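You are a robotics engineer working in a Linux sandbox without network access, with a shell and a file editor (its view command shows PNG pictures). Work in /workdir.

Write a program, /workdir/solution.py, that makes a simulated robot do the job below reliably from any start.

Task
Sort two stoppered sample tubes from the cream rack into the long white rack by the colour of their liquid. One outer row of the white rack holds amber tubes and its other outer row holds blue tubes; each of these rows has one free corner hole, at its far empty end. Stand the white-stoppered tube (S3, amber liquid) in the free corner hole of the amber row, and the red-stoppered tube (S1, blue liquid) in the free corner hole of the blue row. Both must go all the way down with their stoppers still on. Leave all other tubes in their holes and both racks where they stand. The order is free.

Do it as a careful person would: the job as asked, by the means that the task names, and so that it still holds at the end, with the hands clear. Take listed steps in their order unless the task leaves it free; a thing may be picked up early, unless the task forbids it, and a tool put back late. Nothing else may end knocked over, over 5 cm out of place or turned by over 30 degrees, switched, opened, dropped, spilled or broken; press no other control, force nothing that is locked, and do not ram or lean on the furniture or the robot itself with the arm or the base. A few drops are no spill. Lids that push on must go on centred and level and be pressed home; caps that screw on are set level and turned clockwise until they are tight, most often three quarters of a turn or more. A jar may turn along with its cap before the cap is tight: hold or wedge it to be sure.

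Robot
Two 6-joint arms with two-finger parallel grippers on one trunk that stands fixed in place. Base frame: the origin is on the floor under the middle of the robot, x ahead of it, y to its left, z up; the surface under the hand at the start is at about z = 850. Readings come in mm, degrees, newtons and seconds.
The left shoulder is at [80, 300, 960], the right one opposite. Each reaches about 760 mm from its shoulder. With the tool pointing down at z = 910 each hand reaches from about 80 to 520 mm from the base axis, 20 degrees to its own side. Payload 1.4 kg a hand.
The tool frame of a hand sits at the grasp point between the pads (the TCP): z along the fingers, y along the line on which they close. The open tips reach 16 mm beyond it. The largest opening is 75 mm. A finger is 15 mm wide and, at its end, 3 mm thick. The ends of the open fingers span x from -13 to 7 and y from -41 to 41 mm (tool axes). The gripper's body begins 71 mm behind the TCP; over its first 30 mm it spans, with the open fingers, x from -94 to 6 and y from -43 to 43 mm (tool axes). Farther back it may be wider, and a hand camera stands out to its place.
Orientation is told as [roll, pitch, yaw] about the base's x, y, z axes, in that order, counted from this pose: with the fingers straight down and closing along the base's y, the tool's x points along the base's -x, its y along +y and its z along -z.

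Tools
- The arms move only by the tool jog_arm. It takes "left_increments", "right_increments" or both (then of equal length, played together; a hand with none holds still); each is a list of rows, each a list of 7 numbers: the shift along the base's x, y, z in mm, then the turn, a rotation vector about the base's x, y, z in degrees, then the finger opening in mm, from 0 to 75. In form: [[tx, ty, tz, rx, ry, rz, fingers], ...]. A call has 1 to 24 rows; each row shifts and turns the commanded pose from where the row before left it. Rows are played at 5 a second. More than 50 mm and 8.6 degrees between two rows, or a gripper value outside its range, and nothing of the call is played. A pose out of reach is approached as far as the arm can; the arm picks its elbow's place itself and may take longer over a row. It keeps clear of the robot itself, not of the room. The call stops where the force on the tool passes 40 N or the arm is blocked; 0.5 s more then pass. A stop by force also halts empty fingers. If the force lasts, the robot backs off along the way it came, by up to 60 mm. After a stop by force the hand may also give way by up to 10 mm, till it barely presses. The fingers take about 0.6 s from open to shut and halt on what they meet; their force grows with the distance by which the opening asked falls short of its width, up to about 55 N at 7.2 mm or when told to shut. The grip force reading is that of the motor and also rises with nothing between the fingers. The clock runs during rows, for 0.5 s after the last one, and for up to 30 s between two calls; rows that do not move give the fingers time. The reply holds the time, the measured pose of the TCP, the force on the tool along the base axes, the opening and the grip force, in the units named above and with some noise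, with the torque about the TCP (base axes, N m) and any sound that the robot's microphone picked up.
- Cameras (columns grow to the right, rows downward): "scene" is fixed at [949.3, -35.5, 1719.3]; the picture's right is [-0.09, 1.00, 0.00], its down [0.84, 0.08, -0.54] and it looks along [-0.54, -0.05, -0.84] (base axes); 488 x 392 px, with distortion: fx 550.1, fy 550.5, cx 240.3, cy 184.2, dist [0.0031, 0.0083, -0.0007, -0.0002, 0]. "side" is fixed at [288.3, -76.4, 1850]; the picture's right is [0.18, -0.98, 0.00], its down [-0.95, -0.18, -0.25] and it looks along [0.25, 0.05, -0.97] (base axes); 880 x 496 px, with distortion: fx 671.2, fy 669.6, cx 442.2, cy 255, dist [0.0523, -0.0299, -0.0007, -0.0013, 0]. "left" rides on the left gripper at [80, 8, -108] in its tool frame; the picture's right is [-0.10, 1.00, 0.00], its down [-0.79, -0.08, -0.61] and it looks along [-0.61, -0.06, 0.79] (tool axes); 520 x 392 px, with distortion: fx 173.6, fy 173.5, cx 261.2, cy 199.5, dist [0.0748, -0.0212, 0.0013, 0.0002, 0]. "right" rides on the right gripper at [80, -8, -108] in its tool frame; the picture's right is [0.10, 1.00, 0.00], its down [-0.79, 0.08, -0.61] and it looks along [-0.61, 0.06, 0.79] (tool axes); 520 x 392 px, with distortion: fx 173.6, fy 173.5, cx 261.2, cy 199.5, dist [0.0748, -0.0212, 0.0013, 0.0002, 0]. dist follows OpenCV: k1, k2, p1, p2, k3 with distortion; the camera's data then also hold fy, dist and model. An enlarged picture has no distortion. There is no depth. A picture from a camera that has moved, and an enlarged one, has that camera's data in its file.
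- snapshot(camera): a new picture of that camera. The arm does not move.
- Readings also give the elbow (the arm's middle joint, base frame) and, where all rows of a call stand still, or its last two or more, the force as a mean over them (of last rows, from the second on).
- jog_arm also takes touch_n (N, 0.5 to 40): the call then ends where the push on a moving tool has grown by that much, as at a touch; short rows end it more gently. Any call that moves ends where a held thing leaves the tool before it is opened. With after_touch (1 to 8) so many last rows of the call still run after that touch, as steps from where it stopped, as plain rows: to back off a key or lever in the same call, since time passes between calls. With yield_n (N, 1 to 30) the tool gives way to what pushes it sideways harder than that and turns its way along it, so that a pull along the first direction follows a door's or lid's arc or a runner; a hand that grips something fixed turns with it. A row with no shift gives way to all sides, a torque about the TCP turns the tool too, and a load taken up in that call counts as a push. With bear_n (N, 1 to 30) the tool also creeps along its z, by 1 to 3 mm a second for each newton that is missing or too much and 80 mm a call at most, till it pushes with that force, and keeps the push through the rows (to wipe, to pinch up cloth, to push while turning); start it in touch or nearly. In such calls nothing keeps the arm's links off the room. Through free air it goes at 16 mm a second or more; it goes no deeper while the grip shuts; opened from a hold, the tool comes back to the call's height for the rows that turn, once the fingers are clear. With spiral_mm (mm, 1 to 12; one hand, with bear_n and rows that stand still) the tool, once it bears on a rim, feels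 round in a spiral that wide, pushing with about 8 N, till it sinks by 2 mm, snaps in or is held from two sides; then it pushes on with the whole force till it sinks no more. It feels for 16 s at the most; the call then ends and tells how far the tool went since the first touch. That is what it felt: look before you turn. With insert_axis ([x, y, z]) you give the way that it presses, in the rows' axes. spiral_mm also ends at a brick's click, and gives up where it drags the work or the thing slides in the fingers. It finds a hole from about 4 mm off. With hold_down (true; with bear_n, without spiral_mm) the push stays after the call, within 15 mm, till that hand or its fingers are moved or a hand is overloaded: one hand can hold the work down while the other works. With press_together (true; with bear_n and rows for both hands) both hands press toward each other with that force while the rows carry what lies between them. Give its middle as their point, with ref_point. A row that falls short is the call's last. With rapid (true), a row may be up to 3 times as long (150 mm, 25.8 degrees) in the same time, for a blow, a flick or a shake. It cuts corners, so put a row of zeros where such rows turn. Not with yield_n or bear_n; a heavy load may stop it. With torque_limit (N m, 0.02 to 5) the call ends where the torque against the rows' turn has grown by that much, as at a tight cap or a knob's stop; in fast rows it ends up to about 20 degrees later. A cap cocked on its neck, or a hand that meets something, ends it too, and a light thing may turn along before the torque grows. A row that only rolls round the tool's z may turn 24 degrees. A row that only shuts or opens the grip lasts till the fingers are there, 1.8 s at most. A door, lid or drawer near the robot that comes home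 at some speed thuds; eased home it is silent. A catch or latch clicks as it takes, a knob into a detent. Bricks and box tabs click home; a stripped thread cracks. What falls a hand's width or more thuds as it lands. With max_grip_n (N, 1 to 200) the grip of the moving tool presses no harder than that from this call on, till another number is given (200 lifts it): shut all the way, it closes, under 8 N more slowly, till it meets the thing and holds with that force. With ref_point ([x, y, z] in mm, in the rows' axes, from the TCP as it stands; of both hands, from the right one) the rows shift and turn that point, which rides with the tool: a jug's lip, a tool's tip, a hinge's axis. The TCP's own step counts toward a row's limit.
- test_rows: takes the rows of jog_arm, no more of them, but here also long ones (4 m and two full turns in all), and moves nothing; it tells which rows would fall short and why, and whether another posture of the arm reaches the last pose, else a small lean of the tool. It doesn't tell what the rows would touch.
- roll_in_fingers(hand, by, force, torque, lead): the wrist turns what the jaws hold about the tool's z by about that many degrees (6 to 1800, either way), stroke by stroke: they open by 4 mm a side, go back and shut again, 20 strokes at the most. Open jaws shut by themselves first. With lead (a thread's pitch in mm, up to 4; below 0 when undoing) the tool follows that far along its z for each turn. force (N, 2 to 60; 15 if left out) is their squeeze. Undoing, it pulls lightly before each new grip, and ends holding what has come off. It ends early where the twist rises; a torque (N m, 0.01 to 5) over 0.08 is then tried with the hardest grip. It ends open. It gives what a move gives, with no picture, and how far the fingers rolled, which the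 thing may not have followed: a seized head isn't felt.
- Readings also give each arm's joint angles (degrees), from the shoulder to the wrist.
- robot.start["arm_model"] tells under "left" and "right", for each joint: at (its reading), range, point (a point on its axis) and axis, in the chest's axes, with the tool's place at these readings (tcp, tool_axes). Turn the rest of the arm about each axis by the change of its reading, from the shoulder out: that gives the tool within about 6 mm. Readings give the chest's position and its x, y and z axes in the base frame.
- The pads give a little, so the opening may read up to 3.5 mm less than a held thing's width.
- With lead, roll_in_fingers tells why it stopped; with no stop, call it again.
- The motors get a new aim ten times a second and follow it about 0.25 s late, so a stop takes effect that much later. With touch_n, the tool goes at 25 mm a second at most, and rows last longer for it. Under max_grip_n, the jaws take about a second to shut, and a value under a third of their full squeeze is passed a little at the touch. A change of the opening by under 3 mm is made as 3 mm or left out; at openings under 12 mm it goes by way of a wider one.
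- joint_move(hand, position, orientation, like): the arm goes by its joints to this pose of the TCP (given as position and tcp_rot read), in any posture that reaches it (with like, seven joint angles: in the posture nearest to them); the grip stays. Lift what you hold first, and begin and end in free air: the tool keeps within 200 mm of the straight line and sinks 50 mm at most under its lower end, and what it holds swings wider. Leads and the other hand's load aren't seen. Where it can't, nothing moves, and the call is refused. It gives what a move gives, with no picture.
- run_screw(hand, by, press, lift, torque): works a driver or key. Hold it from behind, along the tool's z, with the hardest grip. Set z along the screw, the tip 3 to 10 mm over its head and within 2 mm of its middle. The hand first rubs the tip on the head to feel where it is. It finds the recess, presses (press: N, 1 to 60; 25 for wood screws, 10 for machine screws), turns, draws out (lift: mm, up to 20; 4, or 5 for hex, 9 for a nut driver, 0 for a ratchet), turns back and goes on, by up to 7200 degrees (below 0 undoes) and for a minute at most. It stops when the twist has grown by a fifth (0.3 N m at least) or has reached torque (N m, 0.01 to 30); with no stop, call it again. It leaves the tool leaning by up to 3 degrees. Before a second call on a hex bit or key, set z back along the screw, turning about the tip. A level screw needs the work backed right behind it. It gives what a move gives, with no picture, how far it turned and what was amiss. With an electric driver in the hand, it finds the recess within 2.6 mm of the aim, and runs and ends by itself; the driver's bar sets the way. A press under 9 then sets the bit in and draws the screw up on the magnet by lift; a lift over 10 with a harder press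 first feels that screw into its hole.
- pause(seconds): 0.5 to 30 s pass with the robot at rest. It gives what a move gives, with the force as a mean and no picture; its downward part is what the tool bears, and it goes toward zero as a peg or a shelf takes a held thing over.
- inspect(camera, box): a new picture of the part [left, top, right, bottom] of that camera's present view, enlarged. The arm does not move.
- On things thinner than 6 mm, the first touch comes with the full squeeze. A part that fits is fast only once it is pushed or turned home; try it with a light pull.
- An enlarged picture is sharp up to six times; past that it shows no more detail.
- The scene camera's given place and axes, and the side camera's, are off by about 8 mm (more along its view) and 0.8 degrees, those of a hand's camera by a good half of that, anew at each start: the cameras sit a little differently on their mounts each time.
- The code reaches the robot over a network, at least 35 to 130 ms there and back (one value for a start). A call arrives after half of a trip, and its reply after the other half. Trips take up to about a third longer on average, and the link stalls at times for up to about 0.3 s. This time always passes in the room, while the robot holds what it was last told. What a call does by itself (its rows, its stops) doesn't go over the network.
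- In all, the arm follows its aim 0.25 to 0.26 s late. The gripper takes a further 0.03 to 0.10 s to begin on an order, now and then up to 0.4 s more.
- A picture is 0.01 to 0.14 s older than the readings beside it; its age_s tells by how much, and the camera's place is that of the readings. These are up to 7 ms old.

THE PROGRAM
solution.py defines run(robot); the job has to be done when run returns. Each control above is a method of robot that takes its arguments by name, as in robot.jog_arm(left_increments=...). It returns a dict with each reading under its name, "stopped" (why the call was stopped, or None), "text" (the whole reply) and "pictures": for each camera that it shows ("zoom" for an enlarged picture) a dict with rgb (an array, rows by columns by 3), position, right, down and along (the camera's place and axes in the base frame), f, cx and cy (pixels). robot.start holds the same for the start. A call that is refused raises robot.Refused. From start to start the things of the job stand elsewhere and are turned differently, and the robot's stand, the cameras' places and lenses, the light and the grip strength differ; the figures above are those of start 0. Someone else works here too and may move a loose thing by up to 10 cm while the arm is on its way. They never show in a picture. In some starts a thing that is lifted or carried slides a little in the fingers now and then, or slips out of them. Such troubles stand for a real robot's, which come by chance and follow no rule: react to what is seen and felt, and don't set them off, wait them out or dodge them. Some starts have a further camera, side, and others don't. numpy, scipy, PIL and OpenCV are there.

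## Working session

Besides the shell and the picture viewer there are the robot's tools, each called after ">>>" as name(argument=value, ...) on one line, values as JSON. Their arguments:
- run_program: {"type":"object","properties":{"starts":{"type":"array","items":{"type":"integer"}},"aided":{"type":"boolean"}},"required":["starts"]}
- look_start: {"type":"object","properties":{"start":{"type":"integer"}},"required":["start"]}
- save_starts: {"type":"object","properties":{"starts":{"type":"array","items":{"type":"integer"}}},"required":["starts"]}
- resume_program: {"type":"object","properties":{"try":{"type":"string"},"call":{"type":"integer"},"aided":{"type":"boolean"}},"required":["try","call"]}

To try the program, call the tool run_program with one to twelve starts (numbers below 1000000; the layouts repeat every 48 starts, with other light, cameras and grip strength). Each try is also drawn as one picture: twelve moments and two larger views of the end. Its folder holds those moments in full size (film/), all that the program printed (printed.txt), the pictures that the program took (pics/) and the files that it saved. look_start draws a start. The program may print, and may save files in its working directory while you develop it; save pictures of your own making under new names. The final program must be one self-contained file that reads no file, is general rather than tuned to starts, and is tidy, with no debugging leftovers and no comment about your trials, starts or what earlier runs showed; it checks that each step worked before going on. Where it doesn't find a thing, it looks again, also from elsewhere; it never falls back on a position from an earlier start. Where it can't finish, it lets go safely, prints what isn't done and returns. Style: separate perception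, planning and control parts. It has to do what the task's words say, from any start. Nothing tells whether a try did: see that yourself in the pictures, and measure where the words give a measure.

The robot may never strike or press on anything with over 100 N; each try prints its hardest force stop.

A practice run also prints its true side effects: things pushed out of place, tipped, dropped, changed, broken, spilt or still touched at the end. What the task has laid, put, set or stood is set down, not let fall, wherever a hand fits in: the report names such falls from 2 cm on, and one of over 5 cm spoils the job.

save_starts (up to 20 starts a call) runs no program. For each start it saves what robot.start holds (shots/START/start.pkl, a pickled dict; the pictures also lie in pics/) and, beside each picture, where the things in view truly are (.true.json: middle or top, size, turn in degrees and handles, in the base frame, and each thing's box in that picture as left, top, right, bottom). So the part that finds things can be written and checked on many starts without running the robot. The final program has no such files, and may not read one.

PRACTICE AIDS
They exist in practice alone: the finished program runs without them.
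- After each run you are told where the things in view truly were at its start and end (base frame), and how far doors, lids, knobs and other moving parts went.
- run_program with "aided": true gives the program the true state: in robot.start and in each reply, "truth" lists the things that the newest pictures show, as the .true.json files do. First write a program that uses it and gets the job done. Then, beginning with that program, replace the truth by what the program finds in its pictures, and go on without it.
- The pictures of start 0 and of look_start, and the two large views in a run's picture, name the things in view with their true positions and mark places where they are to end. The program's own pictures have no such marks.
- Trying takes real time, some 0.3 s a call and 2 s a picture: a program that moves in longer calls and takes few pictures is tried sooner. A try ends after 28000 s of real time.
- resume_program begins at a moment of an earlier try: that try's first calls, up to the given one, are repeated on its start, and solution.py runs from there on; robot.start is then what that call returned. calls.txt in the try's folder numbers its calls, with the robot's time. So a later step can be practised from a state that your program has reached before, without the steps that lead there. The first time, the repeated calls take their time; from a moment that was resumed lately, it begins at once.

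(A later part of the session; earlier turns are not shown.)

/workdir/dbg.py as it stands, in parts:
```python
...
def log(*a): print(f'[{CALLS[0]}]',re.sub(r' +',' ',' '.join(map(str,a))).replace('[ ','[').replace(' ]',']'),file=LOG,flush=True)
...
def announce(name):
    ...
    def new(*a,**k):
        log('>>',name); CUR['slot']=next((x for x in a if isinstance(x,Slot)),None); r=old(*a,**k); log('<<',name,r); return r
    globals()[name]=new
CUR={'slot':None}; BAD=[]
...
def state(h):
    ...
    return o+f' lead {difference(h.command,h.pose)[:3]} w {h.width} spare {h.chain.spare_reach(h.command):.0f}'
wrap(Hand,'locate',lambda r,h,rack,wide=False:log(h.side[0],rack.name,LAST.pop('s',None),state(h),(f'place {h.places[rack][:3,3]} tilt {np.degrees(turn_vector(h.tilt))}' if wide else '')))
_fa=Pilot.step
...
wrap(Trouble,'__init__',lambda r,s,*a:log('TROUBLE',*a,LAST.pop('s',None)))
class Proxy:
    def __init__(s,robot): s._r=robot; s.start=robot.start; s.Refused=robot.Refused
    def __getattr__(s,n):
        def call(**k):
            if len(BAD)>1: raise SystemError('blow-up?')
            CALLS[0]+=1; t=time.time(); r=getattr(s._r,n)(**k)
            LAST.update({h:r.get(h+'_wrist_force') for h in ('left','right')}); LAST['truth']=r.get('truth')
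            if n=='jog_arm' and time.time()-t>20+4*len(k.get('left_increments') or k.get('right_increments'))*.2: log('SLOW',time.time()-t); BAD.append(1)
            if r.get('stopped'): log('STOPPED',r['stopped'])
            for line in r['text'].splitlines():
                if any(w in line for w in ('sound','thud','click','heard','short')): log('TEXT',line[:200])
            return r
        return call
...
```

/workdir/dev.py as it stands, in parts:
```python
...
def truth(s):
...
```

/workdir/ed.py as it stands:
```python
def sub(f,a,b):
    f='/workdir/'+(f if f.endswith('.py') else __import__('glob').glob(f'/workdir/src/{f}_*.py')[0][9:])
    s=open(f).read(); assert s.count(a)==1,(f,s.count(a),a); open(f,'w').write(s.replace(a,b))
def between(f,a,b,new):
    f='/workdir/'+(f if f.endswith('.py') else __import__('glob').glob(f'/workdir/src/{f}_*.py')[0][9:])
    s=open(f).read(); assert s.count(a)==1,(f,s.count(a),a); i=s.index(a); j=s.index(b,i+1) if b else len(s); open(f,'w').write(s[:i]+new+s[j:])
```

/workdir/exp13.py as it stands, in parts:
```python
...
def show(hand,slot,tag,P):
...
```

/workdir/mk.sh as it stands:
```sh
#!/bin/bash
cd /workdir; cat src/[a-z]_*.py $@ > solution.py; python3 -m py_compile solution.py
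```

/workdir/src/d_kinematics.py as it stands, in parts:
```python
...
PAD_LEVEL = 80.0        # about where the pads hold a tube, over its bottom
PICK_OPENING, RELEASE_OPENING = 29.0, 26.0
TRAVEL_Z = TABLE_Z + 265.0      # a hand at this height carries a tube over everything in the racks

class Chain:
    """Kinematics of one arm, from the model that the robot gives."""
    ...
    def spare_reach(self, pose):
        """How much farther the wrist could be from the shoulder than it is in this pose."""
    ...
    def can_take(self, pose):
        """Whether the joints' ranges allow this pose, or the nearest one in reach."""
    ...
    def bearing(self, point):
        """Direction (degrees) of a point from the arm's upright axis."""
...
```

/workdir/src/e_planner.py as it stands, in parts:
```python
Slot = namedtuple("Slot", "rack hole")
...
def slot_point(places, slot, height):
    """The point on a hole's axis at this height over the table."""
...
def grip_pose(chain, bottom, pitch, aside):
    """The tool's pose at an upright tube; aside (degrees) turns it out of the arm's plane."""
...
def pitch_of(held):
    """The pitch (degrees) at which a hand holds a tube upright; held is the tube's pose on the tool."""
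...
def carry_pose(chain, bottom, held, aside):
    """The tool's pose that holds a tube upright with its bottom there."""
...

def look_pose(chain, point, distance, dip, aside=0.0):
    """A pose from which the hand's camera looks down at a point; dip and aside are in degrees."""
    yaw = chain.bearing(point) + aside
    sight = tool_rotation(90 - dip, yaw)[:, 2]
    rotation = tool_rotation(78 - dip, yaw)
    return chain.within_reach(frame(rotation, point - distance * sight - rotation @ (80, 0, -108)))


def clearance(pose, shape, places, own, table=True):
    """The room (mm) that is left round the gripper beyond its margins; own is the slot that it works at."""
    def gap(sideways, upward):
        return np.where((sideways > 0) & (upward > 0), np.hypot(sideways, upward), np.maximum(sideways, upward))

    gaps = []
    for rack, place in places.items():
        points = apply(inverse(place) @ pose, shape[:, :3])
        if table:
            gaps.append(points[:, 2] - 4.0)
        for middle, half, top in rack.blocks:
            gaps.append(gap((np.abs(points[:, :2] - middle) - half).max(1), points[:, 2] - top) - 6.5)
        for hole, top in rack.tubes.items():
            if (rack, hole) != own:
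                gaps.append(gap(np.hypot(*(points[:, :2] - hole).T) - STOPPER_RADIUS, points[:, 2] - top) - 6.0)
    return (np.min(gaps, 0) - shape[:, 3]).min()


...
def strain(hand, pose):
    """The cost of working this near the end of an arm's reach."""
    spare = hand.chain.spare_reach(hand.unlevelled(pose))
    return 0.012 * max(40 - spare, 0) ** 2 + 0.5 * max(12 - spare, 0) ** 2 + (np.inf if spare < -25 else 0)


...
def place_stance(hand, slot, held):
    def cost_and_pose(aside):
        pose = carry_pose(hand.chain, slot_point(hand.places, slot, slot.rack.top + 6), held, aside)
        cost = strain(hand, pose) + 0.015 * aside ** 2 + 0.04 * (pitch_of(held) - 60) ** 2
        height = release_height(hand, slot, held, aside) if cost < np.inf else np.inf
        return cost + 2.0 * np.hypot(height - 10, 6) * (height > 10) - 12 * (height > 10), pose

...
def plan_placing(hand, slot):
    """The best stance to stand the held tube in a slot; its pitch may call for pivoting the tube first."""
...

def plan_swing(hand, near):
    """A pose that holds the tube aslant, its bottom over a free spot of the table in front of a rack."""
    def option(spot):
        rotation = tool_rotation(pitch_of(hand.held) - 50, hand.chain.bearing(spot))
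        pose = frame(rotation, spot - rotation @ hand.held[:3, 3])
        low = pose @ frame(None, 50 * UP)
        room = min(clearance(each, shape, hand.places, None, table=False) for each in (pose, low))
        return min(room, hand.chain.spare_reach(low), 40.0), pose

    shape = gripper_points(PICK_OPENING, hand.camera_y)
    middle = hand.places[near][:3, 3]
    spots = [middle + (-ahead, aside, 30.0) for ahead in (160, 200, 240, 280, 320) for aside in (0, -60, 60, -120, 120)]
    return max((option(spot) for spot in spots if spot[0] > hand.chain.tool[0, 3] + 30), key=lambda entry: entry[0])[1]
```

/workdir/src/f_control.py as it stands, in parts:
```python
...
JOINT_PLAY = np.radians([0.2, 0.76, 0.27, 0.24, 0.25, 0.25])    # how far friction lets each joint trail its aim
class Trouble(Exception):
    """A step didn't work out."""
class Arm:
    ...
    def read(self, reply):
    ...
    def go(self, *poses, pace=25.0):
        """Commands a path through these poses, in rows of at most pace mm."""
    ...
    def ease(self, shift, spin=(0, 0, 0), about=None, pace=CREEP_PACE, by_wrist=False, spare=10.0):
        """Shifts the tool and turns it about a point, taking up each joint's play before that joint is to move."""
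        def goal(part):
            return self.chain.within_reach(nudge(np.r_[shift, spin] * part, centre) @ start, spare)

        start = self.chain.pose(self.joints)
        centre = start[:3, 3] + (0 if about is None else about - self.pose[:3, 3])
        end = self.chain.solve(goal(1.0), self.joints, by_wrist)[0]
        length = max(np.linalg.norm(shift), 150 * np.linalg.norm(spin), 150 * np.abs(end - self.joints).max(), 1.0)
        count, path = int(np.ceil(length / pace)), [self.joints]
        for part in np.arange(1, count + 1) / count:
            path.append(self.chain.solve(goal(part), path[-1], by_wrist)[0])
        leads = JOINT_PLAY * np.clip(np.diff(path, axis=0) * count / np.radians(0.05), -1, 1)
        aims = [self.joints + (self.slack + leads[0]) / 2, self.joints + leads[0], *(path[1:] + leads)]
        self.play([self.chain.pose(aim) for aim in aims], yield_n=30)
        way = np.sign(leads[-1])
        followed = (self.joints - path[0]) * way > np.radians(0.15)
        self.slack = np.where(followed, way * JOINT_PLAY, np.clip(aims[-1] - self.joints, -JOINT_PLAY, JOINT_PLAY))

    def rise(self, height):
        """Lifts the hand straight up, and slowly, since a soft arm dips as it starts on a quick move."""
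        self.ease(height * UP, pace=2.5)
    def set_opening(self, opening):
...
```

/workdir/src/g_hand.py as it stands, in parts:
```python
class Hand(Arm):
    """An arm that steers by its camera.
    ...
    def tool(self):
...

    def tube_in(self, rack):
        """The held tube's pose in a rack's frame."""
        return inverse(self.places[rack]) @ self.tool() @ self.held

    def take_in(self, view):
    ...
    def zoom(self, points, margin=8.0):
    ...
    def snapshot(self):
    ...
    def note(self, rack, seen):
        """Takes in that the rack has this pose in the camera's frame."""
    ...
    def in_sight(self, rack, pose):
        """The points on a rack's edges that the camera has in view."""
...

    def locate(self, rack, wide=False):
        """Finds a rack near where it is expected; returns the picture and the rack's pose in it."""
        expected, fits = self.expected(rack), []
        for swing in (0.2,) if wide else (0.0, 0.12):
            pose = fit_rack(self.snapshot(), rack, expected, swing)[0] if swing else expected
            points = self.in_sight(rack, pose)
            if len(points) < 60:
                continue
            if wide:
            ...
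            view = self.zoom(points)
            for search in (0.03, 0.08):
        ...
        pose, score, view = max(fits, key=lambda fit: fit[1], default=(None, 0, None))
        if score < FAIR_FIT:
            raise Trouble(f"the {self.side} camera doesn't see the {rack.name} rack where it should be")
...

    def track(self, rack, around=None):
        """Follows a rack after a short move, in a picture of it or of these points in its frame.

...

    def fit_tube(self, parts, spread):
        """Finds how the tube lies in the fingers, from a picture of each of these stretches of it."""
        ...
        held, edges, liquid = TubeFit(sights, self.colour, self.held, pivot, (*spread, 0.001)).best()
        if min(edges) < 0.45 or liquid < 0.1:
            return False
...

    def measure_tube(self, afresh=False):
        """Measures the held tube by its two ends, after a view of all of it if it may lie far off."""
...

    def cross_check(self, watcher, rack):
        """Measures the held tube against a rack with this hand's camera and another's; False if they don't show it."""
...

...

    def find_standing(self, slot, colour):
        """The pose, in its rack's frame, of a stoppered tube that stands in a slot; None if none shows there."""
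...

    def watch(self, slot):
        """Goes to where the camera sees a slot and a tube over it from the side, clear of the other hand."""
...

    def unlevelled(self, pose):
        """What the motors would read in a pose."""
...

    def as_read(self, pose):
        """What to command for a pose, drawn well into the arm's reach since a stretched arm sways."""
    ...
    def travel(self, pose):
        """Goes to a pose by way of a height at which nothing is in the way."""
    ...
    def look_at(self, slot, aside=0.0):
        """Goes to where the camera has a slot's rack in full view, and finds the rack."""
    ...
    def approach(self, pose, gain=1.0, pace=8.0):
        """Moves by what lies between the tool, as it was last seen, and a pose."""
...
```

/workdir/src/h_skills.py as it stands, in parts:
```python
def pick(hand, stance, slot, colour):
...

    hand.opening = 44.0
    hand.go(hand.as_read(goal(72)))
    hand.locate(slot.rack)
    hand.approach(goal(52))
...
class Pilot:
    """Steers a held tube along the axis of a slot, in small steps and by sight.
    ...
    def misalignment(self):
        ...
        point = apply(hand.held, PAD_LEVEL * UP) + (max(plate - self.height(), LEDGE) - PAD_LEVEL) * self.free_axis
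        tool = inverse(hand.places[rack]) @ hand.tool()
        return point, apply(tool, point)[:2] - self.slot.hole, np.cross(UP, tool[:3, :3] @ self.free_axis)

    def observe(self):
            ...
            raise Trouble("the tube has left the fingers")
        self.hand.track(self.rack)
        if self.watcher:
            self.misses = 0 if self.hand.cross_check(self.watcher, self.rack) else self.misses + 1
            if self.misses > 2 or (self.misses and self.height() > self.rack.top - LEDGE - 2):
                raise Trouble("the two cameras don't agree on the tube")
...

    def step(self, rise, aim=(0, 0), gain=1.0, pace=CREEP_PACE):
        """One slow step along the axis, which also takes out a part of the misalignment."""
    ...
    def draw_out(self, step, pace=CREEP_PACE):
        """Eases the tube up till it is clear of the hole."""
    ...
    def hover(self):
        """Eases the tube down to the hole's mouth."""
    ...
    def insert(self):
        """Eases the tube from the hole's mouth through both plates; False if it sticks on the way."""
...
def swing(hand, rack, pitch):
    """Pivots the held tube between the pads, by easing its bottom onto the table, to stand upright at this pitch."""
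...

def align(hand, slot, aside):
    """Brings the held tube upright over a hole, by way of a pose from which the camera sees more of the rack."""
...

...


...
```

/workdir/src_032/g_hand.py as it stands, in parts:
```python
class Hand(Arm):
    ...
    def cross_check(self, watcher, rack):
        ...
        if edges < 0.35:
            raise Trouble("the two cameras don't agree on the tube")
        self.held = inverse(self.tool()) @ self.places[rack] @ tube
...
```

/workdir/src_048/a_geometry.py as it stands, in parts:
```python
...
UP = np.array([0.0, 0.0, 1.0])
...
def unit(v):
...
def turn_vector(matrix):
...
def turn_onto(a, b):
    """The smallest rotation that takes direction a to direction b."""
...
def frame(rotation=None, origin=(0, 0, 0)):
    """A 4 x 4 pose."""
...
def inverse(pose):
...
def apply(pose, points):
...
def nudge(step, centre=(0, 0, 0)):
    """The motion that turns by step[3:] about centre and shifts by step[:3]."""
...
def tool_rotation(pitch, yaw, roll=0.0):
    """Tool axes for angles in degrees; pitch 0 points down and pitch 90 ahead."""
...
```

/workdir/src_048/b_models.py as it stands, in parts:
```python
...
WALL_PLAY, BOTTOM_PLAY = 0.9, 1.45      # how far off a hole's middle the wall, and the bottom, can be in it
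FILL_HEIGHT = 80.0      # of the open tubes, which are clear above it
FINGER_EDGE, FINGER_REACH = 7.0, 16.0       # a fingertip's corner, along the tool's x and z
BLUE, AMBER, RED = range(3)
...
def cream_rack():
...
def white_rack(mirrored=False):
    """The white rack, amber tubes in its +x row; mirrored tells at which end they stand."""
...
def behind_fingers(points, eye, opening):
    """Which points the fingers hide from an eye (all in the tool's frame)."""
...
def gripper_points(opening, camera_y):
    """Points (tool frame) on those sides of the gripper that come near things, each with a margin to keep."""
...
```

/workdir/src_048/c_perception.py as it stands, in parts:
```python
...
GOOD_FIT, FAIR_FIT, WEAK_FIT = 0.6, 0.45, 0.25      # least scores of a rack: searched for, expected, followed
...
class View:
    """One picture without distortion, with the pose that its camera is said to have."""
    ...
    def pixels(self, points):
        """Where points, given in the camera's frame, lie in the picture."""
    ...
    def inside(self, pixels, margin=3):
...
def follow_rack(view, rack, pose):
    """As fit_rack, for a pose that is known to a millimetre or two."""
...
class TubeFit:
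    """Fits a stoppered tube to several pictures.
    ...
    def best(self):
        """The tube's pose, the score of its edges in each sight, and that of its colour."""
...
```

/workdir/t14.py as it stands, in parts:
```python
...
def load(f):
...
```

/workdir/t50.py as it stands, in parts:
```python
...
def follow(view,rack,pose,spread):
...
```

View /workdir/v/a.png

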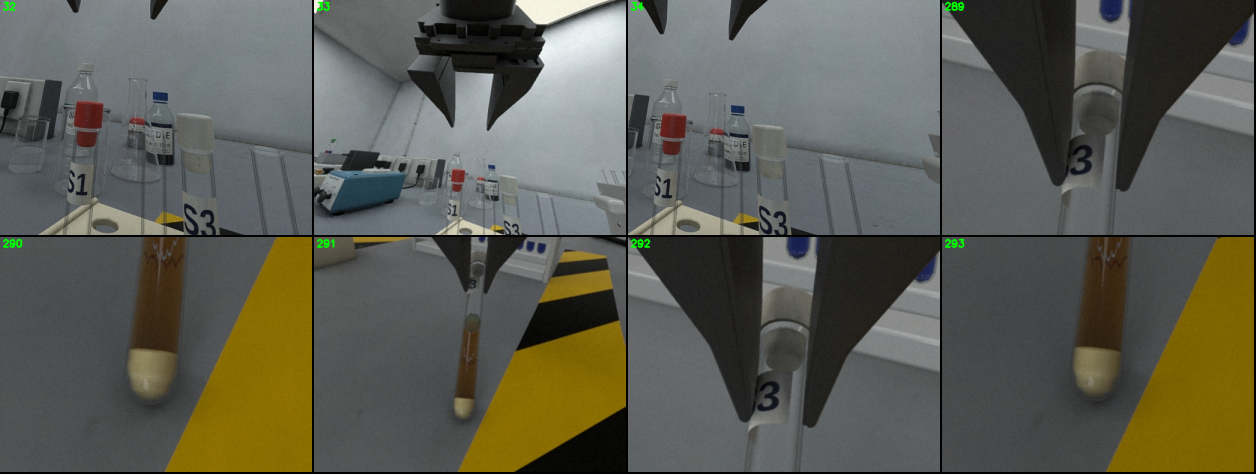

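```bash
cd /workdir && cp -r src src_051 && cat > e6.py <<'E'
from ed import *
# control: the first joint's aim stays put while the wrist steers
sub('f','''        self.slack = np.where(followed, way * JOINT_PLAY, np.clip(aims[-1] - self.joints, -JOINT_PLAY, JOINT_PLAY))
''','''        self.slack = np.where(followed, way * JOINT_PLAY, np.clip(aims[-1] - self.joints, -JOINT_PLAY, JOINT_PLAY))
        if by_wrist:    # an idle joint that creeps is being drawn by its aim
            self.slack[0] *= -0.7
''')
# hand
sub('g','''    def tube_in(self, rack):
        """The held tube's pose in a rack's frame."""
        return inverse(self.places[rack]) @ self.tool() @ self.held
''','''    def tool_in(self, rack):
        """The tool's pose in a rack's frame."""
        return inverse(self.places[rack]) @ self.tool()

    def tube_in(self, rack):
        """The held tube's pose in a rack's frame."""
        return self.tool_in(rack) @ self.held
''')
sub('g','def locate(self, rack, wide=False):','def locate(self, rack, wide=False, least=FAIR_FIT):')
sub('g','if score < FAIR_FIT:','if score < least:')
between('g','    def track(','    def fit_tube(','''    def follow(self, view, rack, least=WEAK_FIT):
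        """Follows a rack in a picture that was taken after a short move; False if the rack doesn't show in it."""
        pose, score = follow_rack(view, rack, self.expected(rack))
        if score > least:
            self.note(rack, pose)
        return score > least

    def track(self, rack, least=WEAK_FIT):
        """As follow, in a new picture; where the rack doesn't show, the motors' readings have to do."""
        points = self.in_sight(rack, self.expected(rack))
        return self.follow(self.zoom(points) if len(points) else self.snapshot(), rack, least)

''')
sub('g','if min(edges) < 0.45 or liquid < 0.1:','if np.mean(edges) < 0.45 or min(edges) < 0.25 or liquid < 0.1:')
between('g','    def cross_check(','    def find_standing(','''    def fit_held(self, rack, sights, shift, slide, lean):
        """The held tube's pose in a rack's frame by these sights, if it may be this far off; None if it doesn't show."""
        def hidden(points, eye):
            return rack.hidden(points, eye) | behind_fingers(apply(to_tool, points), apply(to_tool, eye), self.width)

        to_tool, tube = inverse(self.tool_in(rack)), self.tube_in(rack)
        spread = (shift, shift, slide, lean, lean, 0.001)
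        tube, edges, _ = TubeFit(sights, self.colour, tube, tube @ frame(None, PAD_LEVEL * UP), spread, hidden).best()
        return tube if edges[0] > 0.25 and min(edges) > 0.15 else None

    def cross_check(self, watcher):
        """Measures the held tube with this hand's camera, which sees the rack, and the watcher's."""
        rack = watcher.slot.rack
        ends = apply(self.tube_in(rack), TUBE_ENDS)
        sights = [watcher.sight(ends), self.sight(rack, ends)]
        tube = self.fit_held(rack, sights, 1.0, 1.5, 0.02 if ends[0, 2] > rack.top - 8 else 0.008)
        if tube is not None:
            self.held = inverse(self.tool_in(rack)) @ tube
        return tube is not None

    def triangulate(self, watcher, doubt=1.2):
        """Finds the rack, which this hand's camera doesn't see, by where the watcher sees the held tube at it."""
        rack = watcher.slot.rack
        ends, before = apply(self.tube_in(rack), TUBE_ENDS), self.tool_in(rack)
        view, camera = watcher.sight(ends)
        watcher.change_post()
        sights = [watcher.sight(ends)]
        tube = self.fit_held(rack, [self.sight(rack, ends)], 0.3, 1.5, 0.012)
        if tube is not None:
            self.held = inverse(self.tool_in(rack)) @ tube
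        sights.append((view, self.tool_in(rack) @ inverse(before) @ camera))    # the arm may have crept meanwhile
        tube, expected = self.fit_held(rack, sights, doubt, doubt + 0.5, 0.015 + 0.003 * doubt), self.tube_in(rack)
        if tube is not None:
            lean = turn_onto(tube[:3, 2], expected[:3, 2]) if tube[2, 3] > rack.top else np.eye(3)
            shift = apply(expected, PAD_LEVEL * UP) - lean @ apply(tube, PAD_LEVEL * UP)
            self.note(rack, self.expected(rack) @ frame(lean, shift))
        return tube is not None

''')
between('g','    def watch(','    def unlevelled(','')
open('src/g_hand.py','a').write('''

class Watcher:
    """The free hand, looking at a slot from the side and clear of the other hand. It has two posts, to see in depth."""

    def __init__(self, hand, slot):
        self.hand, self.slot = hand, slot
        point = slot_point(hand.places, slot, slot.rack.top + 40)
        inward = -np.sign(hand.chain.base[1])
        posts = [hand.as_read(look_pose(hand.chain, point, 370.0, 26.0, inward * aside)) for aside in (0, 50, 40, 30, 20)]
        self.posts = [posts[0], next(filter(hand.chain.can_take, posts[1:]), posts[-1])]
        hand.travel(self.posts[0])
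        hand.locate(slot.rack, wide=True)

    def change_post(self):
        self.posts.reverse()
        self.hand.go(self.posts[0])
        self.hand.locate(self.slot.rack)

    def sight(self, points):
        """A picture of points in the rack's frame and of the holes round the slot, and the camera's pose in that frame."""
        hand, (rack, hole) = self.hand, self.slot
        near = rack.edges[np.linalg.norm(rack.edges[:, :3] - (*hole, rack.top), axis=1) < 45, :3]
        view = hand.zoom(apply(hand.expected(rack), np.r_[points, near]))
        hand.follow(view, rack)
        return view, inverse(hand.expected(rack))
''')
sub('g','''posts = [hand.as_read(look_pose(hand.chain, point, 370.0, 26.0, inward * aside)) for aside in (0, 50, 40, 30, 20)]
        self.posts = [posts[0], next(filter(hand.chain.can_take, posts[1:]), posts[-1])]''','''posts = [look_pose(hand.chain, point, 370.0, 26.0, inward * aside) for aside in (0, 50, 40, 30, 20)]
        self.posts = [posts[0], next(filter(hand.chain.can_take, posts[1:]), posts[-1])]''')
sub('g','self.hand.go(self.posts[0])','self.hand.go(self.hand.as_read(self.posts[0]))')
sub('b','FILL_HEIGHT = 80.0','TUBE_ENDS = np.outer((-8, 118), UP)      # a little beyond a stoppered tube, in its own frame\nFILL_HEIGHT = 80.0')
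# skills
sub('h','''    hand.go(hand.as_read(goal(72)))
''','''    hand.go(hand.as_read(dipped(goal(72), stance.pitch - 66)))
''')
sub('h','''        tool = inverse(hand.places[rack]) @ hand.tool()
''','''        tool = hand.tool_in(rack)
''')
between('h','        self.hand.track(self.rack)\n        if self.watcher:','            if self.misses > 2','''        sees_rack = self.hand.track(self.rack, FAIR_FIT if self.watcher else WEAK_FIT)
        if self.watcher:
            measure = self.hand.cross_check if sees_rack else self.hand.triangulate
            self.misses = 0 if measure(self.watcher) else self.misses + 1
''')
sub('h',"the two cameras don't agree on the tube","the tube isn't made out at its hole")
between('h','def align(',None,'''def align(hand, watcher, aside):
    """Brings the held tube upright over a hole, by way of a pose from which the camera sees more of the rack."""
    def goal(height):
        return carry_pose(hand.chain, slot_point(hand.places, slot, slot.rack.top + height), hand.held, aside)

    slot = watcher.slot
    hand.go(hand.as_read(dipped(goal(62), max(pitch_of(hand.held) - 62, 12), 55.0)))
    hand.locate(slot.rack)
    hand.measure_tube()
    for height in (50, 36, 24):
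        hand.approach(goal(height))
        try:
            hand.locate(slot.rack, least=GOOD_FIT)
        except Trouble:     # the rack lies under the camera's view
            if not hand.triangulate(watcher, height / 8):
                raise


def place(hand, other, slot):
    """Stands the held tube in a slot, with the other hand watching, and backs away."""
    hand.look_at(slot)
    hand.measure_tube(afresh=True)
    watcher = Watcher(other, slot)
    stance = plan_placing(hand, slot)
    for _ in range(3):
        if stance.pitch > pitch_of(hand.held) + 3:
            swing(hand, slot.rack, stance.pitch)
            hand.look_at(slot)
        align(hand, watcher, stance.aside)
        better = plan_placing(hand, slot)       # only here does it show how far the arm truly reaches
        if better.pitch < pitch_of(hand.held) + 3:
            break
        stance = better
    else:
        raise Trouble(f"the {hand.side} hand doesn't reach the hole")
    pilot = Pilot(hand, slot, watcher, stance.aside)
    for _ in range(3):
        pilot.hover()
        if pilot.insert():
            break
        pilot.draw_out(6.0)
        pilot.step(12.0, pace=3.0)
    else:
        raise Trouble("the tube sticks in its hole")
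    hand.set_opening(RELEASE_OPENING)
    hand.colour = hand.held = None
    hand.rise(45.0)
''')
sub('e','''def look_pose(''','''def dipped(pose, dip, back=0.0):
    """A pose drawn back and tipped down by dip (degrees), so that the hand's camera sees more of what lies below."""
    behind = unit(pose[:3, 2] * (-1, -1, 0))
    return nudge(np.r_[back * behind, np.radians(max(dip, 0)) * np.cross(behind, UP)], pose[:3, 3]) @ pose


def look_pose(''')
sub('e','return 0.012 * max(40 - spare, 0) ** 2 + 0.5 * max(12 - spare, 0) ** 2 + (np.inf if spare < -25 else 0)',
 'return np.maximum((40, 22, 10) - spare, 0) ** 2 @ (0.012, 0.1, 0.4) if spare > -25 else np.inf')
sub('e','return cost + 2.0 * np.hypot(height - 10, 6) * (height > 10) - 12 * (height > 10), pose',
 'return cost + 1.7 * max(height - 12, 0) if height < MOST_DROP else np.inf, pose')
sub('d','TRAVEL_Z =','MOST_DROP = 45.0        # where the hand doesn\'t fit in farther, a tube slides the rest of the way down\nTRAVEL_Z =')
E
python3 e6.py && python3 - <<'E'
s=open('/workdir/dbg.py').read()
s=s.replace("lambda r,h,rack,wide=False:log(h.side[0]","lambda r,h,rack,wide=False,least=0:(LAST.pop('s',None) if LAST.get('post') else log(h.side[0]").replace("tilt {np.degrees(turn_vector(h.tilt))}' if wide else '')))","tilt {np.degrees(turn_vector(h.tilt))}' if wide else ''))))")
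s=s.replace("CUR['slot']=next((x for x in a if isinstance(x,Slot)),None)","CUR['slot']=next((x for x in a if isinstance(x,Slot)),CUR['slot'])")
s=s.replace("class Proxy:","""_tr=Hand.triangulate
def _tri(h,w,doubt=1.2):
    a=h.tube_in(w.slot.rack); LAST['post']=1
    try: r=_tr(h,w,doubt)
    finally: LAST['post']=0
    b=h.tube_in(w.slot.rack); log('  tri',r,'pad moved',apply(b,80*UP)-apply(a,80*UP),'lean',np.degrees(b[:2,2]-a[:2,2]),f'pitch {pitch_of(h.held):.1f}',(state(h) if doubt>2 else '')); return r
Hand.triangulate=_tri
class Proxy:""")
s=s.replace("if len(BAD)>1: raise SystemError('blow-up?')","if len(BAD)>1 or CALLS[0]>900: raise SystemError('blow-up?')")
open('/workdir/dbg.py','w').write(s)
E
./mk.sh dbg.py; cat t12.py; python3 -c "
import pickle;s=pickle.load(open('shots/0/start.pkl','rb'));print(s['arm_model']['left']['range'])"
```

```text
from dev import *
import types,sys
cream,white=cream_rack(),white_rack()
cream.tubes={(-13.,65.):116,(-13.,13.):116,(-13.,-65.):105,(13.,39.):105,(13.,-13.):105}
st=pickle.load(open('shots/0/start.pkl','rb'))
H=[types.SimpleNamespace(chain=Chain(st,h),camera_y=y,hand=h,unlevelled=lambda p:p) for h,y in (('left',8),('right',-8))]
for s in (13,4,36,7,0,17,12,29,39,35,1,31,5,37,27):
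    tr=truth(s); o=f'{s:2d}'; t=time.time()
    for h in H: h.places={r:frame(None,tr[r.name]) for r in (cream,white)}
    for col,hole in ((BLUE,(-13.,65.)),(AMBER,(-13.,13.))):
        src,tg=Slot(cream,hole),Slot(white,white.goals[col]); p=min((plan_transfer(h,src,tg) for h in H),key=lambda p:p.cost); h=p.hand
        b=slot_point(h.places,src,5); g=grip_pose(h.chain,b,p.stance.pitch,p.stance.aside); h.held=inverse(g)@frame(None,b)
        q=plan_placing(h,tg); held=swung(h.held,q.pitch)
        r=release_height(h,tg,held,q.aside); sp=h.chain.spare_reach(carry_pose(h.chain,slot_point(h.places,tg,109),held,q.aside))
        o+=f' | {h.hand[0]} c{p.cost:3.0f} p{p.stance.pitch} {p.stance.aside:3d} > p{q.pitch:.0f} {q.aside:3d} r{r:2.0f} sp{sp:3.0f}'
        if q.pitch>p.stance.pitch+1: o+=str(apply(plan_swing(h,white)@h.held,0*UP).round().astype(int))
    print(o,round(time.time()-t,1))
[[-148.0, 173.0], [-88.0, 118.0], [0.0, 0.0], [2.0, 175.0], [-88.0, 88.0], [2.0, 178.0], [-118.0, 118.0]]
```

```bash
cd /workdir && cat > e7.py <<'E'
from ed import *
sub('e','np.maximum((40, 22, 10) - spare, 0)','np.maximum(np.subtract((40, 22, 10), spare), 0)')
between('e','def plan_swing(',None,'''def plan_swing(hand, near):
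    """A pose that holds the tube aslant, its bottom over a free spot of the table between the robot and a rack."""
    def option(spot):
        rotation = tool_rotation(max(pitch_of(hand.held) - 50, 30), hand.chain.bearing(spot))
        pose = frame(rotation, spot - rotation @ hand.held[:3, 3])
        path = [frame(None, (TRAVEL_Z - pose[2, 3]) * UP) @ pose, pose, pose @ frame(None, 50 * UP)]
        room = min(clearance(each, shape, hand.places, None, table=False) for each in path[1:])
        return all(map(hand.chain.can_take, path)), min(room, hand.chain.spare_reach(path[-1]), 40.0), pose

    shape = gripper_points(PICK_OPENING, hand.camera_y)
    x, y, z = hand.places[near][:3, 3]
    start_x = hand.chain.tool[0, 3]     # the hand starts over the table
    spots = itertools.product(np.linspace(x - 160, start_x + 30, 5), y + np.array([0, -60, 60, -120, 120]), [z + 25])
    return max(map(option, np.array(list(spots))), key=lambda entry: entry[:2])[-1]
''')
E
python3 e7.py && ./mk.sh dbg.py && python3 t12.py && cat > t23.py <<'E'
from dev import *
import types
cream,white=cream_rack(),white_rack()
cream.tubes={(-13.,65.):116,(-13.,13.):116,(-13.,-65.):105,(13.,39.):105,(13.,-13.):105}
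st=pickle.load(open('shots/0/start.pkl','rb'))
H=[types.SimpleNamespace(chain=Chain(st,h),camera_y=y,hand=h,unlevelled=lambda p:p) for h,y in (('left',8),('right',-8))]
for s in (13,4,0,39,31,5,27):
    tr=truth(s)
    for h in H:
        h.places={r:frame(None,tr[r.name]) for r in (cream,white)}; o=f'{s} {h.hand[0]}'
        for p in (64,76,92):
            b=np.array([500.,0,900]); h.held=inverse(grip_pose(h.chain,b,p,0))@frame(None,b); P=plan_swing(h,white)
            ok=[h.chain.can_take(x) for x in (frame(None,(TRAVEL_Z-P[2,3])*UP)@P,P)]
            o+=f' | {apply(P@h.held,0*UP).round()[:2]} {int(all(ok))} room {clearance(P,gripper_points(29,8),h.places,None,False):.0f}'
        for col in (BLUE,AMBER):
            pt=slot_point(h.places,Slot(white,white.goals[col]),143); inw=-np.sign(h.chain.base[1])
            P=[look_pose(h.chain,pt,370.,26.,inw*a) for a in (0,50,40,30)]
            o+=' W '+''.join(str(int(h.chain.can_take(x))) for x in P)+' %.0f %.0f'%tuple(np.linalg.norm(apply(x,(80,0,-108))-pt) for x in P[:2])
        print(o)
E
python3 t23.py
```

```text
13 | l c 14 p70   0 > p70  24 r13 sp153 | r c 13 p68 -16 > p68  -8 r15 sp144 4.3
 4 | r c 12 p72 -24 > p72   0 r11 sp131 | r c  7 p70  -8 > p70  -8 r13 sp108 2.6
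36 | l c  7 p70   0 > p70   8 r13 sp139 | r c 14 p72 -16 > p72  -8 r15 sp 81 3.3
 7 | l c  6 p70   0 > p70   0 r13 sp163 | l c  8 p68   0 > p68   0 r15 sp 57 3.2
 0 | r c 11 p70 -24 > p70   0 r13 sp 73 | r c  7 p70  -8 > p70  -8 r13 sp 63 2.4
17 | r c 11 p70 -24 > p70   0 r13 sp 62 | r c  7 p70  -8 > p70  -8 r13 sp 48 2.5
12 | l c  7 p70   0 > p70   8 r13 sp 92 | r c 15 p72 -16 > p72   0 r15 sp 48 2.9
29 | l c 10 p72   0 > p72  16 r11 sp 43 | r c 16 p72  -8 > p72   0 r15 sp 21 3.0
39 | l c 10 p72   0 > p72  16 r11 sp 35 | r c 21 p74  -8 > p74   0 r16 sp 20 2.9
35 | r c 14 p76 -16 > p76   0 r10 sp 29 | r c 30 p78   0 > p78   0 r19 sp 19 2.7
 1 | l c 14 p74   0 > p74  16 r11 sp 25 | r c 40 p78  -8 > p78   0 r20 sp 15 3.2
31 | l c  9 p72   0 > p72   8 r11 sp 26 | r c132 p82   0 > p88   0 r28 sp 16[ 466 -120  875] 2.7
 5 | r c 51 p78 -16 > p86   0 r 9 sp 19[ 475 -150  875] | r c108 p74   0 > p92   0 r33 sp 11[ 475 -150  875] 2.6
37 | l c 53 p68   0 > p88  16 r14 sp 20[427  10 875] | r c154 p80   0 > p96   0 r38 sp  8[ 474 -110  875] 2.8
27 | l c 56 p68   0 > p90  16 r14 sp 20[427  10 875] | r c177 p80   0 > p100   0 r43 sp  8[ 475 -110  875] 2.7
13 l | [383. -50.] 1 room 58 | [383. -50.] 1 room 46 | [ 383. -110.] 1 room 50 W 1001 370 407 W 1011 370 505
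13 r | [383. -50.] 1 room 55 | [383. -50.] 1 room 41 | [383. -50.] 1 room 43 W 1001 370 436 W 1001 370 417
4 l | [427. -57.] 1 room 33 | [427. -57.] 1 room 45 | [427. -57.] 1 room 33 W 1001 370 474 W 1011 486 609
4 r | [ 439. -177.] 1 room 68 | [ 424. -177.] 1 room 66 | [ 424. -297.] 1 room 72 W 1001 370 434 W 1001 370 443
0 l | [427. -23.] 1 room 34 | [427. -23.] 1 room 37 | [427. -23.] 1 room 30 W 1011 370 489 W 1011 499 620
0 r | [ 484. -143.] 1 room 73 | [ 464. -143.] 1 room 76 | [ 464. -143.] 1 room 79 W 1001 370 467 W 1001 370 473
39 l | [427.  10.] 1 room 88 | [427.  10.] 1 room 96 | [459.  10.] 1 room 86 W 1011 370 493 W 1011 485 608
39 r | [ 523. -170.] 1 room 85 | [ 490. -170.] 1 room 100 | [ 523. -110.] 1 room 72 W 1011 386 527 W 1011 373 516
31 l | [468.  60.] 1 room 85 | [427.  60.] 1 room 94 | [468.   0.] 1 room 133 W 1011 370 505 W 1011 489 611
31 r | [ 507. -120.] 1 room 135 | [ 466. -120.] 1 room 160 | [507. -60.] 1 room 123 W 1011 437 568 W 1011 414 549
5 l | [427. -30.] 1 room 112 | [427. -30.] 1 room 99 | [427. -30.] 1 room 97 W 1011 439 570 W 1011 596 705
5 r | [ 526. -210.] 1 room 155 | [ 475. -150.] 1 room 112 | [ 526. -150.] 1 room 113 W 1011 407 544 W 1011 426 559
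27 l | [427.  10.] 1 room 112 | [427.  70.] 1 room 95 | [477.  10.] 1 room 86 W 1011 404 541 W 1011 544 659
27 r | [ 475. -110.] 1 room 173 | [ 475. -110.] 1 room 166 | [ 526. -110.] 1 room 142 W 1011 445 575 W 1011 438 569
```

```bash
cd /workdir && cat > e8.py <<'E'
from ed import *
sub('e','''def clearance(''','''def watch_pose(chain, point, aside):
    """As near a look at a point, from a little above it, as the arm reaches; aside (degrees) is toward the other arm."""
    for distance in range(350, 620, 15):
        pose = look_pose(chain, point, distance, np.degrees(np.arcsin(135 / distance)), aside * np.sign(chain.base[1]))
        if chain.spare_reach(pose) > 21 and chain.can_take(pose):
            break
    return pose


def clearance(''')
between('g','class Watcher:','    def sight(self, points):','''class Watcher:
    """The free hand, looking at a slot from the side. To see in depth it has a second post, nearer the other arm."""

    def __init__(self, hand, slot):
        self.hand, self.slot, self.post = hand, slot, 0
        point = slot_point(hand.places, slot, slot.rack.top + 20)
        self.posts = [watch_pose(hand.chain, point, aside) for aside in (-19, 16)]
        hand.travel(self.posts[0])
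        hand.locate(slot.rack, wide=True)

    def go_to(self, post):
        if post != self.post:
            self.post = post
            self.hand.go(self.hand.as_read(self.posts[post]))
            self.hand.locate(self.slot.rack)

''')
sub('g','watcher.change_post()','watcher.go_to(1 - watcher.post)')
sub('h','''            swing(hand, slot.rack, stance.pitch)
''','''            watcher.go_to(0)
            swing(hand, slot.rack, stance.pitch)
''')
sub('h','''    hand.rise(45.0)
''','''    hand.rise(45.0)
    watcher.go_to(0)
''')
E
python3 e8.py && ./mk.sh dbg.py && cat > t23.py <<'E'
from dev import *
import types
cream,white=cream_rack(),white_rack()
st=pickle.load(open('shots/0/start.pkl','rb'))
H=[types.SimpleNamespace(chain=Chain(st,h),camera_y=y,hand=h,unlevelled=lambda p:p) for h,y in (('left',8),('right',-8))]
print(H[0].chain.base)
for s in (13,4,7,0,39,31,5,27):
    tr=truth(s); o=f'{s:2d}'
    for h,w in (H,H[::-1]):
        h.places={r:frame(None,tr[r.name]) for r in (cream,white)}; o+=f' || {h.hand[0]}'
        for col in (BLUE,AMBER):
            pt=slot_point(h.places,Slot(white,white.goals[col]),123)
            P=[watch_pose(h.chain,pt,a) for a in (-19,16)]; C=[apply(x,(80,0,-108))-pt for x in P]
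            d=unit((pt-w.chain.base)*(1,1,0)); hub=apply(P[1],h.chain.hub)-pt
            o+=' '+''.join(str(int(h.chain.can_take(x))) for x in P)+' %.0f %.0f a%.0f gap%.0f;'%(*np.linalg.norm(C,axis=1),np.degrees(np.arccos(unit(C[0])@unit(C[1]))),min(abs(np.cross(d,x)[2]) for x in (hub,P[1][:3,3]-pt)))
    print(o)
E
python3 t23.py
```

```text
[ 60.  299.9   0. ]
13 || l 11 350 350 a32 gap146; 11 350 350 a32 gap124; || r 11 350 350 a32 gap146; 11 350 350 a32 gap124;
 4 || l 11 350 350 a32 gap129; 11 455 440 a33 gap145; || r 11 350 350 a32 gap129; 11 350 350 a32 gap96;
 7 || l 11 350 350 a32 gap110; 11 350 350 a32 gap116; || r 11 395 395 a33 gap138; 11 350 350 a32 gap116;
 0 || l 11 350 350 a32 gap119; 11 470 455 a33 gap148; || r 11 350 350 a32 gap119; 11 350 350 a32 gap92;
39 || l 11 350 350 a32 gap108; 11 455 440 a33 gap140; || r 11 365 350 a32 gap108; 11 350 350 a32 gap92;
31 || l 11 350 350 a32 gap100; 11 470 455 a33 gap143; || r 11 410 395 a33 gap126; 11 395 380 a33 gap105;
 5 || l 11 410 395 a33 gap120; 11 590 560 a34 gap164; || r 11 380 365 a33 gap104; 11 395 395 a33 gap95;
27 || l 11 380 365 a33 gap104; 11 530 500 a34 gap151; || r 11 425 410 a33 gap128; 11 410 395 a33 gap103;
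```

```bash
cd /workdir && cat > t24.py <<'E'
from dev import *
import types
white=white_rack()
def behind_gripper(points,eye,opening):
    x,y,z=np.moveaxis(points[:,None]+np.arange(5.,400,3)[:,None]*unit(eye-points)[:,None],-1,0)
    body=(z<-70)&(z>-330)&(x<8)&(x>-95)&(np.abs(y)<46)
    return body.any(1)|behind_fingers(points,eye,opening)
for s in range(40):
    st=pickle.load(open(f'shots/{s}/start.pkl','rb')); tr=truth(s); ch=Chain(st,'right')
    place=frame(None,(790,-150,850)); slot=Slot(white,white.goals[AMBER]); o=f'{s:2d}'
    for cam in ('scene','side'):
        p=st['pictures'][cam]; eye=np.array(p['position']); pt=apply(place,(*slot.hole,103)); d=eye-pt
        v=View(p); px=v.pixels(apply(inverse(v.pose),pt))
        o+=f' {cam} az{np.degrees(np.arctan2(d[1],d[0])):5.0f} el{np.degrees(np.arcsin(unit(d)[2])):3.0f} {p["f"]/np.linalg.norm(d):.2f}{"" if v.inside(px,10) else " OUT"}'
        b=pt-20*UP; T=grip_pose(ch,b,92,0); zs=np.arange(20,76,2.); P=b+np.outer(zs,UP)
        o+=f' vis{int((~behind_gripper(apply(inverse(T),P),apply(inverse(T),eye),11.5)).sum()*2):3d} '
    print(o, end='\n' if s%2 else ' |')
E
python3 t24.py
```

```text
 0 scene az   60 el 72 0.68 OUT vis 56  side az  161 el 58 0.63 vis  6  | 1 scene az -134 el 48 0.47 vis 38  side az  166 el 81 0.67 OUT vis 56 
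 2 scene az   78 el 68 0.65 OUT vis 38  side az  161 el 58 0.64 vis 10  | 3 scene az -150 el 37 0.49 vis  0  side az  159 el 59 0.65 vis 14 
 4 scene az -143 el 46 0.42 vis 32  side az -178 el 68 0.67 vis 56  | 5 scene az   77 el 37 0.40 vis 52  side az  146 el 69 0.60 vis 12 
 6 scene az -150 el 46 0.47 OUT vis  0  side az  133 el 67 0.55 OUT vis 24  | 7 scene az  -57 el 63 0.53 OUT vis 56  side az  153 el 56 0.53 vis 16 
 8 scene az -142 el 43 0.33 vis 36  side az  151 el 54 0.43 vis 20  | 9 scene az   45 el 68 0.52 OUT vis 56  side az  174 el 52 0.63 vis  8 
10 scene az  109 el 44 0.51 OUT vis 48  side az  157 el 56 0.56 vis  6  |11 scene az -146 el 50 0.44 vis 18  side az  151 el 78 0.64 OUT vis 56 
12 scene az -150 el 38 0.49 vis  0  side az  146 el 59 0.47 vis 22  |13 scene az   55 el 69 0.80 OUT vis 56  side az  152 el 63 0.49 OUT vis 12 
14 scene az   81 el 64 0.67 OUT vis 40  side az  170 el 59 0.54 vis 52  |15 scene az   66 el 69 0.71 OUT vis 56  side az  157 el 60 0.59 vis 14 
16 scene az -129 el 44 0.35 vis 42  side az  151 el 79 0.68 OUT vis 56  |17 scene az   20 el 70 0.70 OUT vis 56  side az  146 el 68 0.63 vis 14 
18 scene az -147 el 45 0.54 OUT vis 22  side az  157 el 61 0.65 vis 14  |19 scene az   80 el 34 0.32 vis 52  side az  149 el 47 0.43 vis 32 
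20 scene az -170 el 47 0.46 vis  0  side az  159 el 53 0.46 vis  0  |21 scene az -131 el 51 0.72 OUT vis 38  side az  163 el 58 0.64 vis  6 
22 scene az   48 el 53 0.82 OUT vis 56  side az  171 el 70 0.61 OUT vis 56  |23 scene az -139 el 43 0.45 vis 38  side az  163 el 61 0.65 vis 14 
24 scene az -147 el 44 0.55 OUT vis 22  side az  176 el 73 0.52 vis 56  |25 scene az -147 el 50 0.61 OUT vis 18  side az  150 el 61 0.52 vis 14 
26 scene az   54 el 50 0.58 OUT vis 56  side az  136 el 56 0.52 vis 34  |27 scene az -128 el 45 0.70 vis 44  side az  146 el 61 0.59 vis 20 
28 scene az   37 el 69 0.51 vis 56  side az  157 el 55 0.46 vis  0  |29 scene az -148 el 42 0.50 vis 24  side az  100 el 70 0.74 vis 32 
30 scene az   87 el 31 0.34 vis 52  side az   82 el 83 0.50 OUT vis 56  |31 scene az -123 el 51 0.35 vis 40  side az  166 el 63 0.67 vis 18 
32 scene az   49 el 62 0.61 OUT vis 56  side az  156 el 60 0.55 vis 14  |33 scene az   47 el 74 0.51 OUT vis 56  side az  153 el 56 0.54 OUT vis 16 
34 scene az -124 el 61 0.68 OUT vis 34  side az  157 el 55 0.57 vis  0  |35 scene az -134 el 48 0.46 vis 38  side az  170 el 82 0.57 vis 56 
36 scene az -158 el 53 0.44 vis  0  side az  126 el 73 0.52 OUT vis 20  |37 scene az -155 el 37 0.46 vis  0  side az  148 el 60 0.48 vis 18 
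38 scene az -151 el 39 0.51 OUT vis  0  side az  163 el 72 0.55 OUT vis 56  |39 scene az -129 el 42 0.48 vis 44  side az  154 el 71 0.68 vis 20 
```

```bash
cd /workdir && cat > e9.py <<'E'
from ed import *
between('e','def watch_pose(','def clearance(','''def plan_posts(chain, other, point):
    """Two poses for a look at a point that another arm works at: one well away from that arm, and one nearer to it."""
    def post(aside):
        for distance in range(350, 620, 15):
            pose = look_pose(chain, point, distance, np.degrees(np.arcsin(135 / distance)), aside * side)
            if chain.spare_reach(pose) > 21 and chain.can_take(pose):
                break
        return pose

    side = np.sign(chain.base[1])
    across = side * np.cross(UP, unit((point - other.base) * (1, 1, 0)))
    inner = next((aside for aside in range(20, -12, -4) if (post(aside)[:3, 3] - point) @ across > 180), -12)
    return post(inner - 36), post(inner)


''')
between('g','''    def __init__(self, hand, slot):
        self.hand, self.slot, self.post''','        hand.travel(self.posts[0])','''    def __init__(self, hand, worker, slot):
        self.hand, self.slot, self.post = hand, slot, 0
        self.posts = plan_posts(hand.chain, worker.chain, slot_point(hand.places, slot, slot.rack.top + 20))
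''')
sub('h','Watcher(other, slot)','Watcher(other, hand, slot)')
E
python3 e9.py && ./mk.sh dbg.py && sed -i 's/P=\[watch_pose(h.chain,pt,a) for a in (-19,16)\]/P=plan_posts(h.chain,w.chain,pt)/; s/ a%.0f gap/ az%.0f a%.0f gap/; s/(\*np.linalg.norm(C,axis=1),/(*np.linalg.norm(C,axis=1),np.degrees(np.arctan2(-C[0][1],-C[0][0])),/' t23.py && python3 t23.py
```

```text
[ 60.  299.9   0. ]
13 || l 11 350 350 az-72 a33 gap182; 01 642 350 az-70 a19 gap176; || r 01 604 350 az71 a25 gap182; 01 588 350 az50 a23 gap176;
 4 || l 01 622 350 az-66 a20 gap178; 11 635 425 az-72 a31 gap182; || r 01 598 350 az57 a22 gap178; 01 603 350 az34 a22 gap161;
 7 || l 01 585 350 az-39 a23 gap169; 01 622 350 az-54 a20 gap172; || r 01 672 380 az73 a19 gap191; 01 638 350 az59 a19 gap172;
 0 || l 01 631 350 az-60 a19 gap174; 01 669 425 az-66 a25 gap192; || r 01 618 350 az55 a20 gap174; 01 621 350 az35 a20 gap159;
39 || l 01 634 350 az-50 a19 gap168; 01 664 410 az-59 a26 gap180; || r 01 655 350 az57 a18 gap168; 01 649 350 az40 a18 gap159;
31 || l 01 641 350 az-45 a19 gap163; 01 665 425 az-55 a26 gap188; || r 01 677 380 az57 a19 gap183; 01 670 365 az41 a17 gap170;
 5 || l 01 684 395 az-51 a15 gap202; 11 655 530 az-59 a30 gap198; || r 01 667 365 az46 a17 gap175; 01 677 380 az29 a16 gap173;
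27 || l 01 665 365 az-46 a17 gap174; 11 659 470 az-56 a28 gap194; || r 01 681 395 az52 a19 gap193; 01 684 395 az36 a15 gap191;
```

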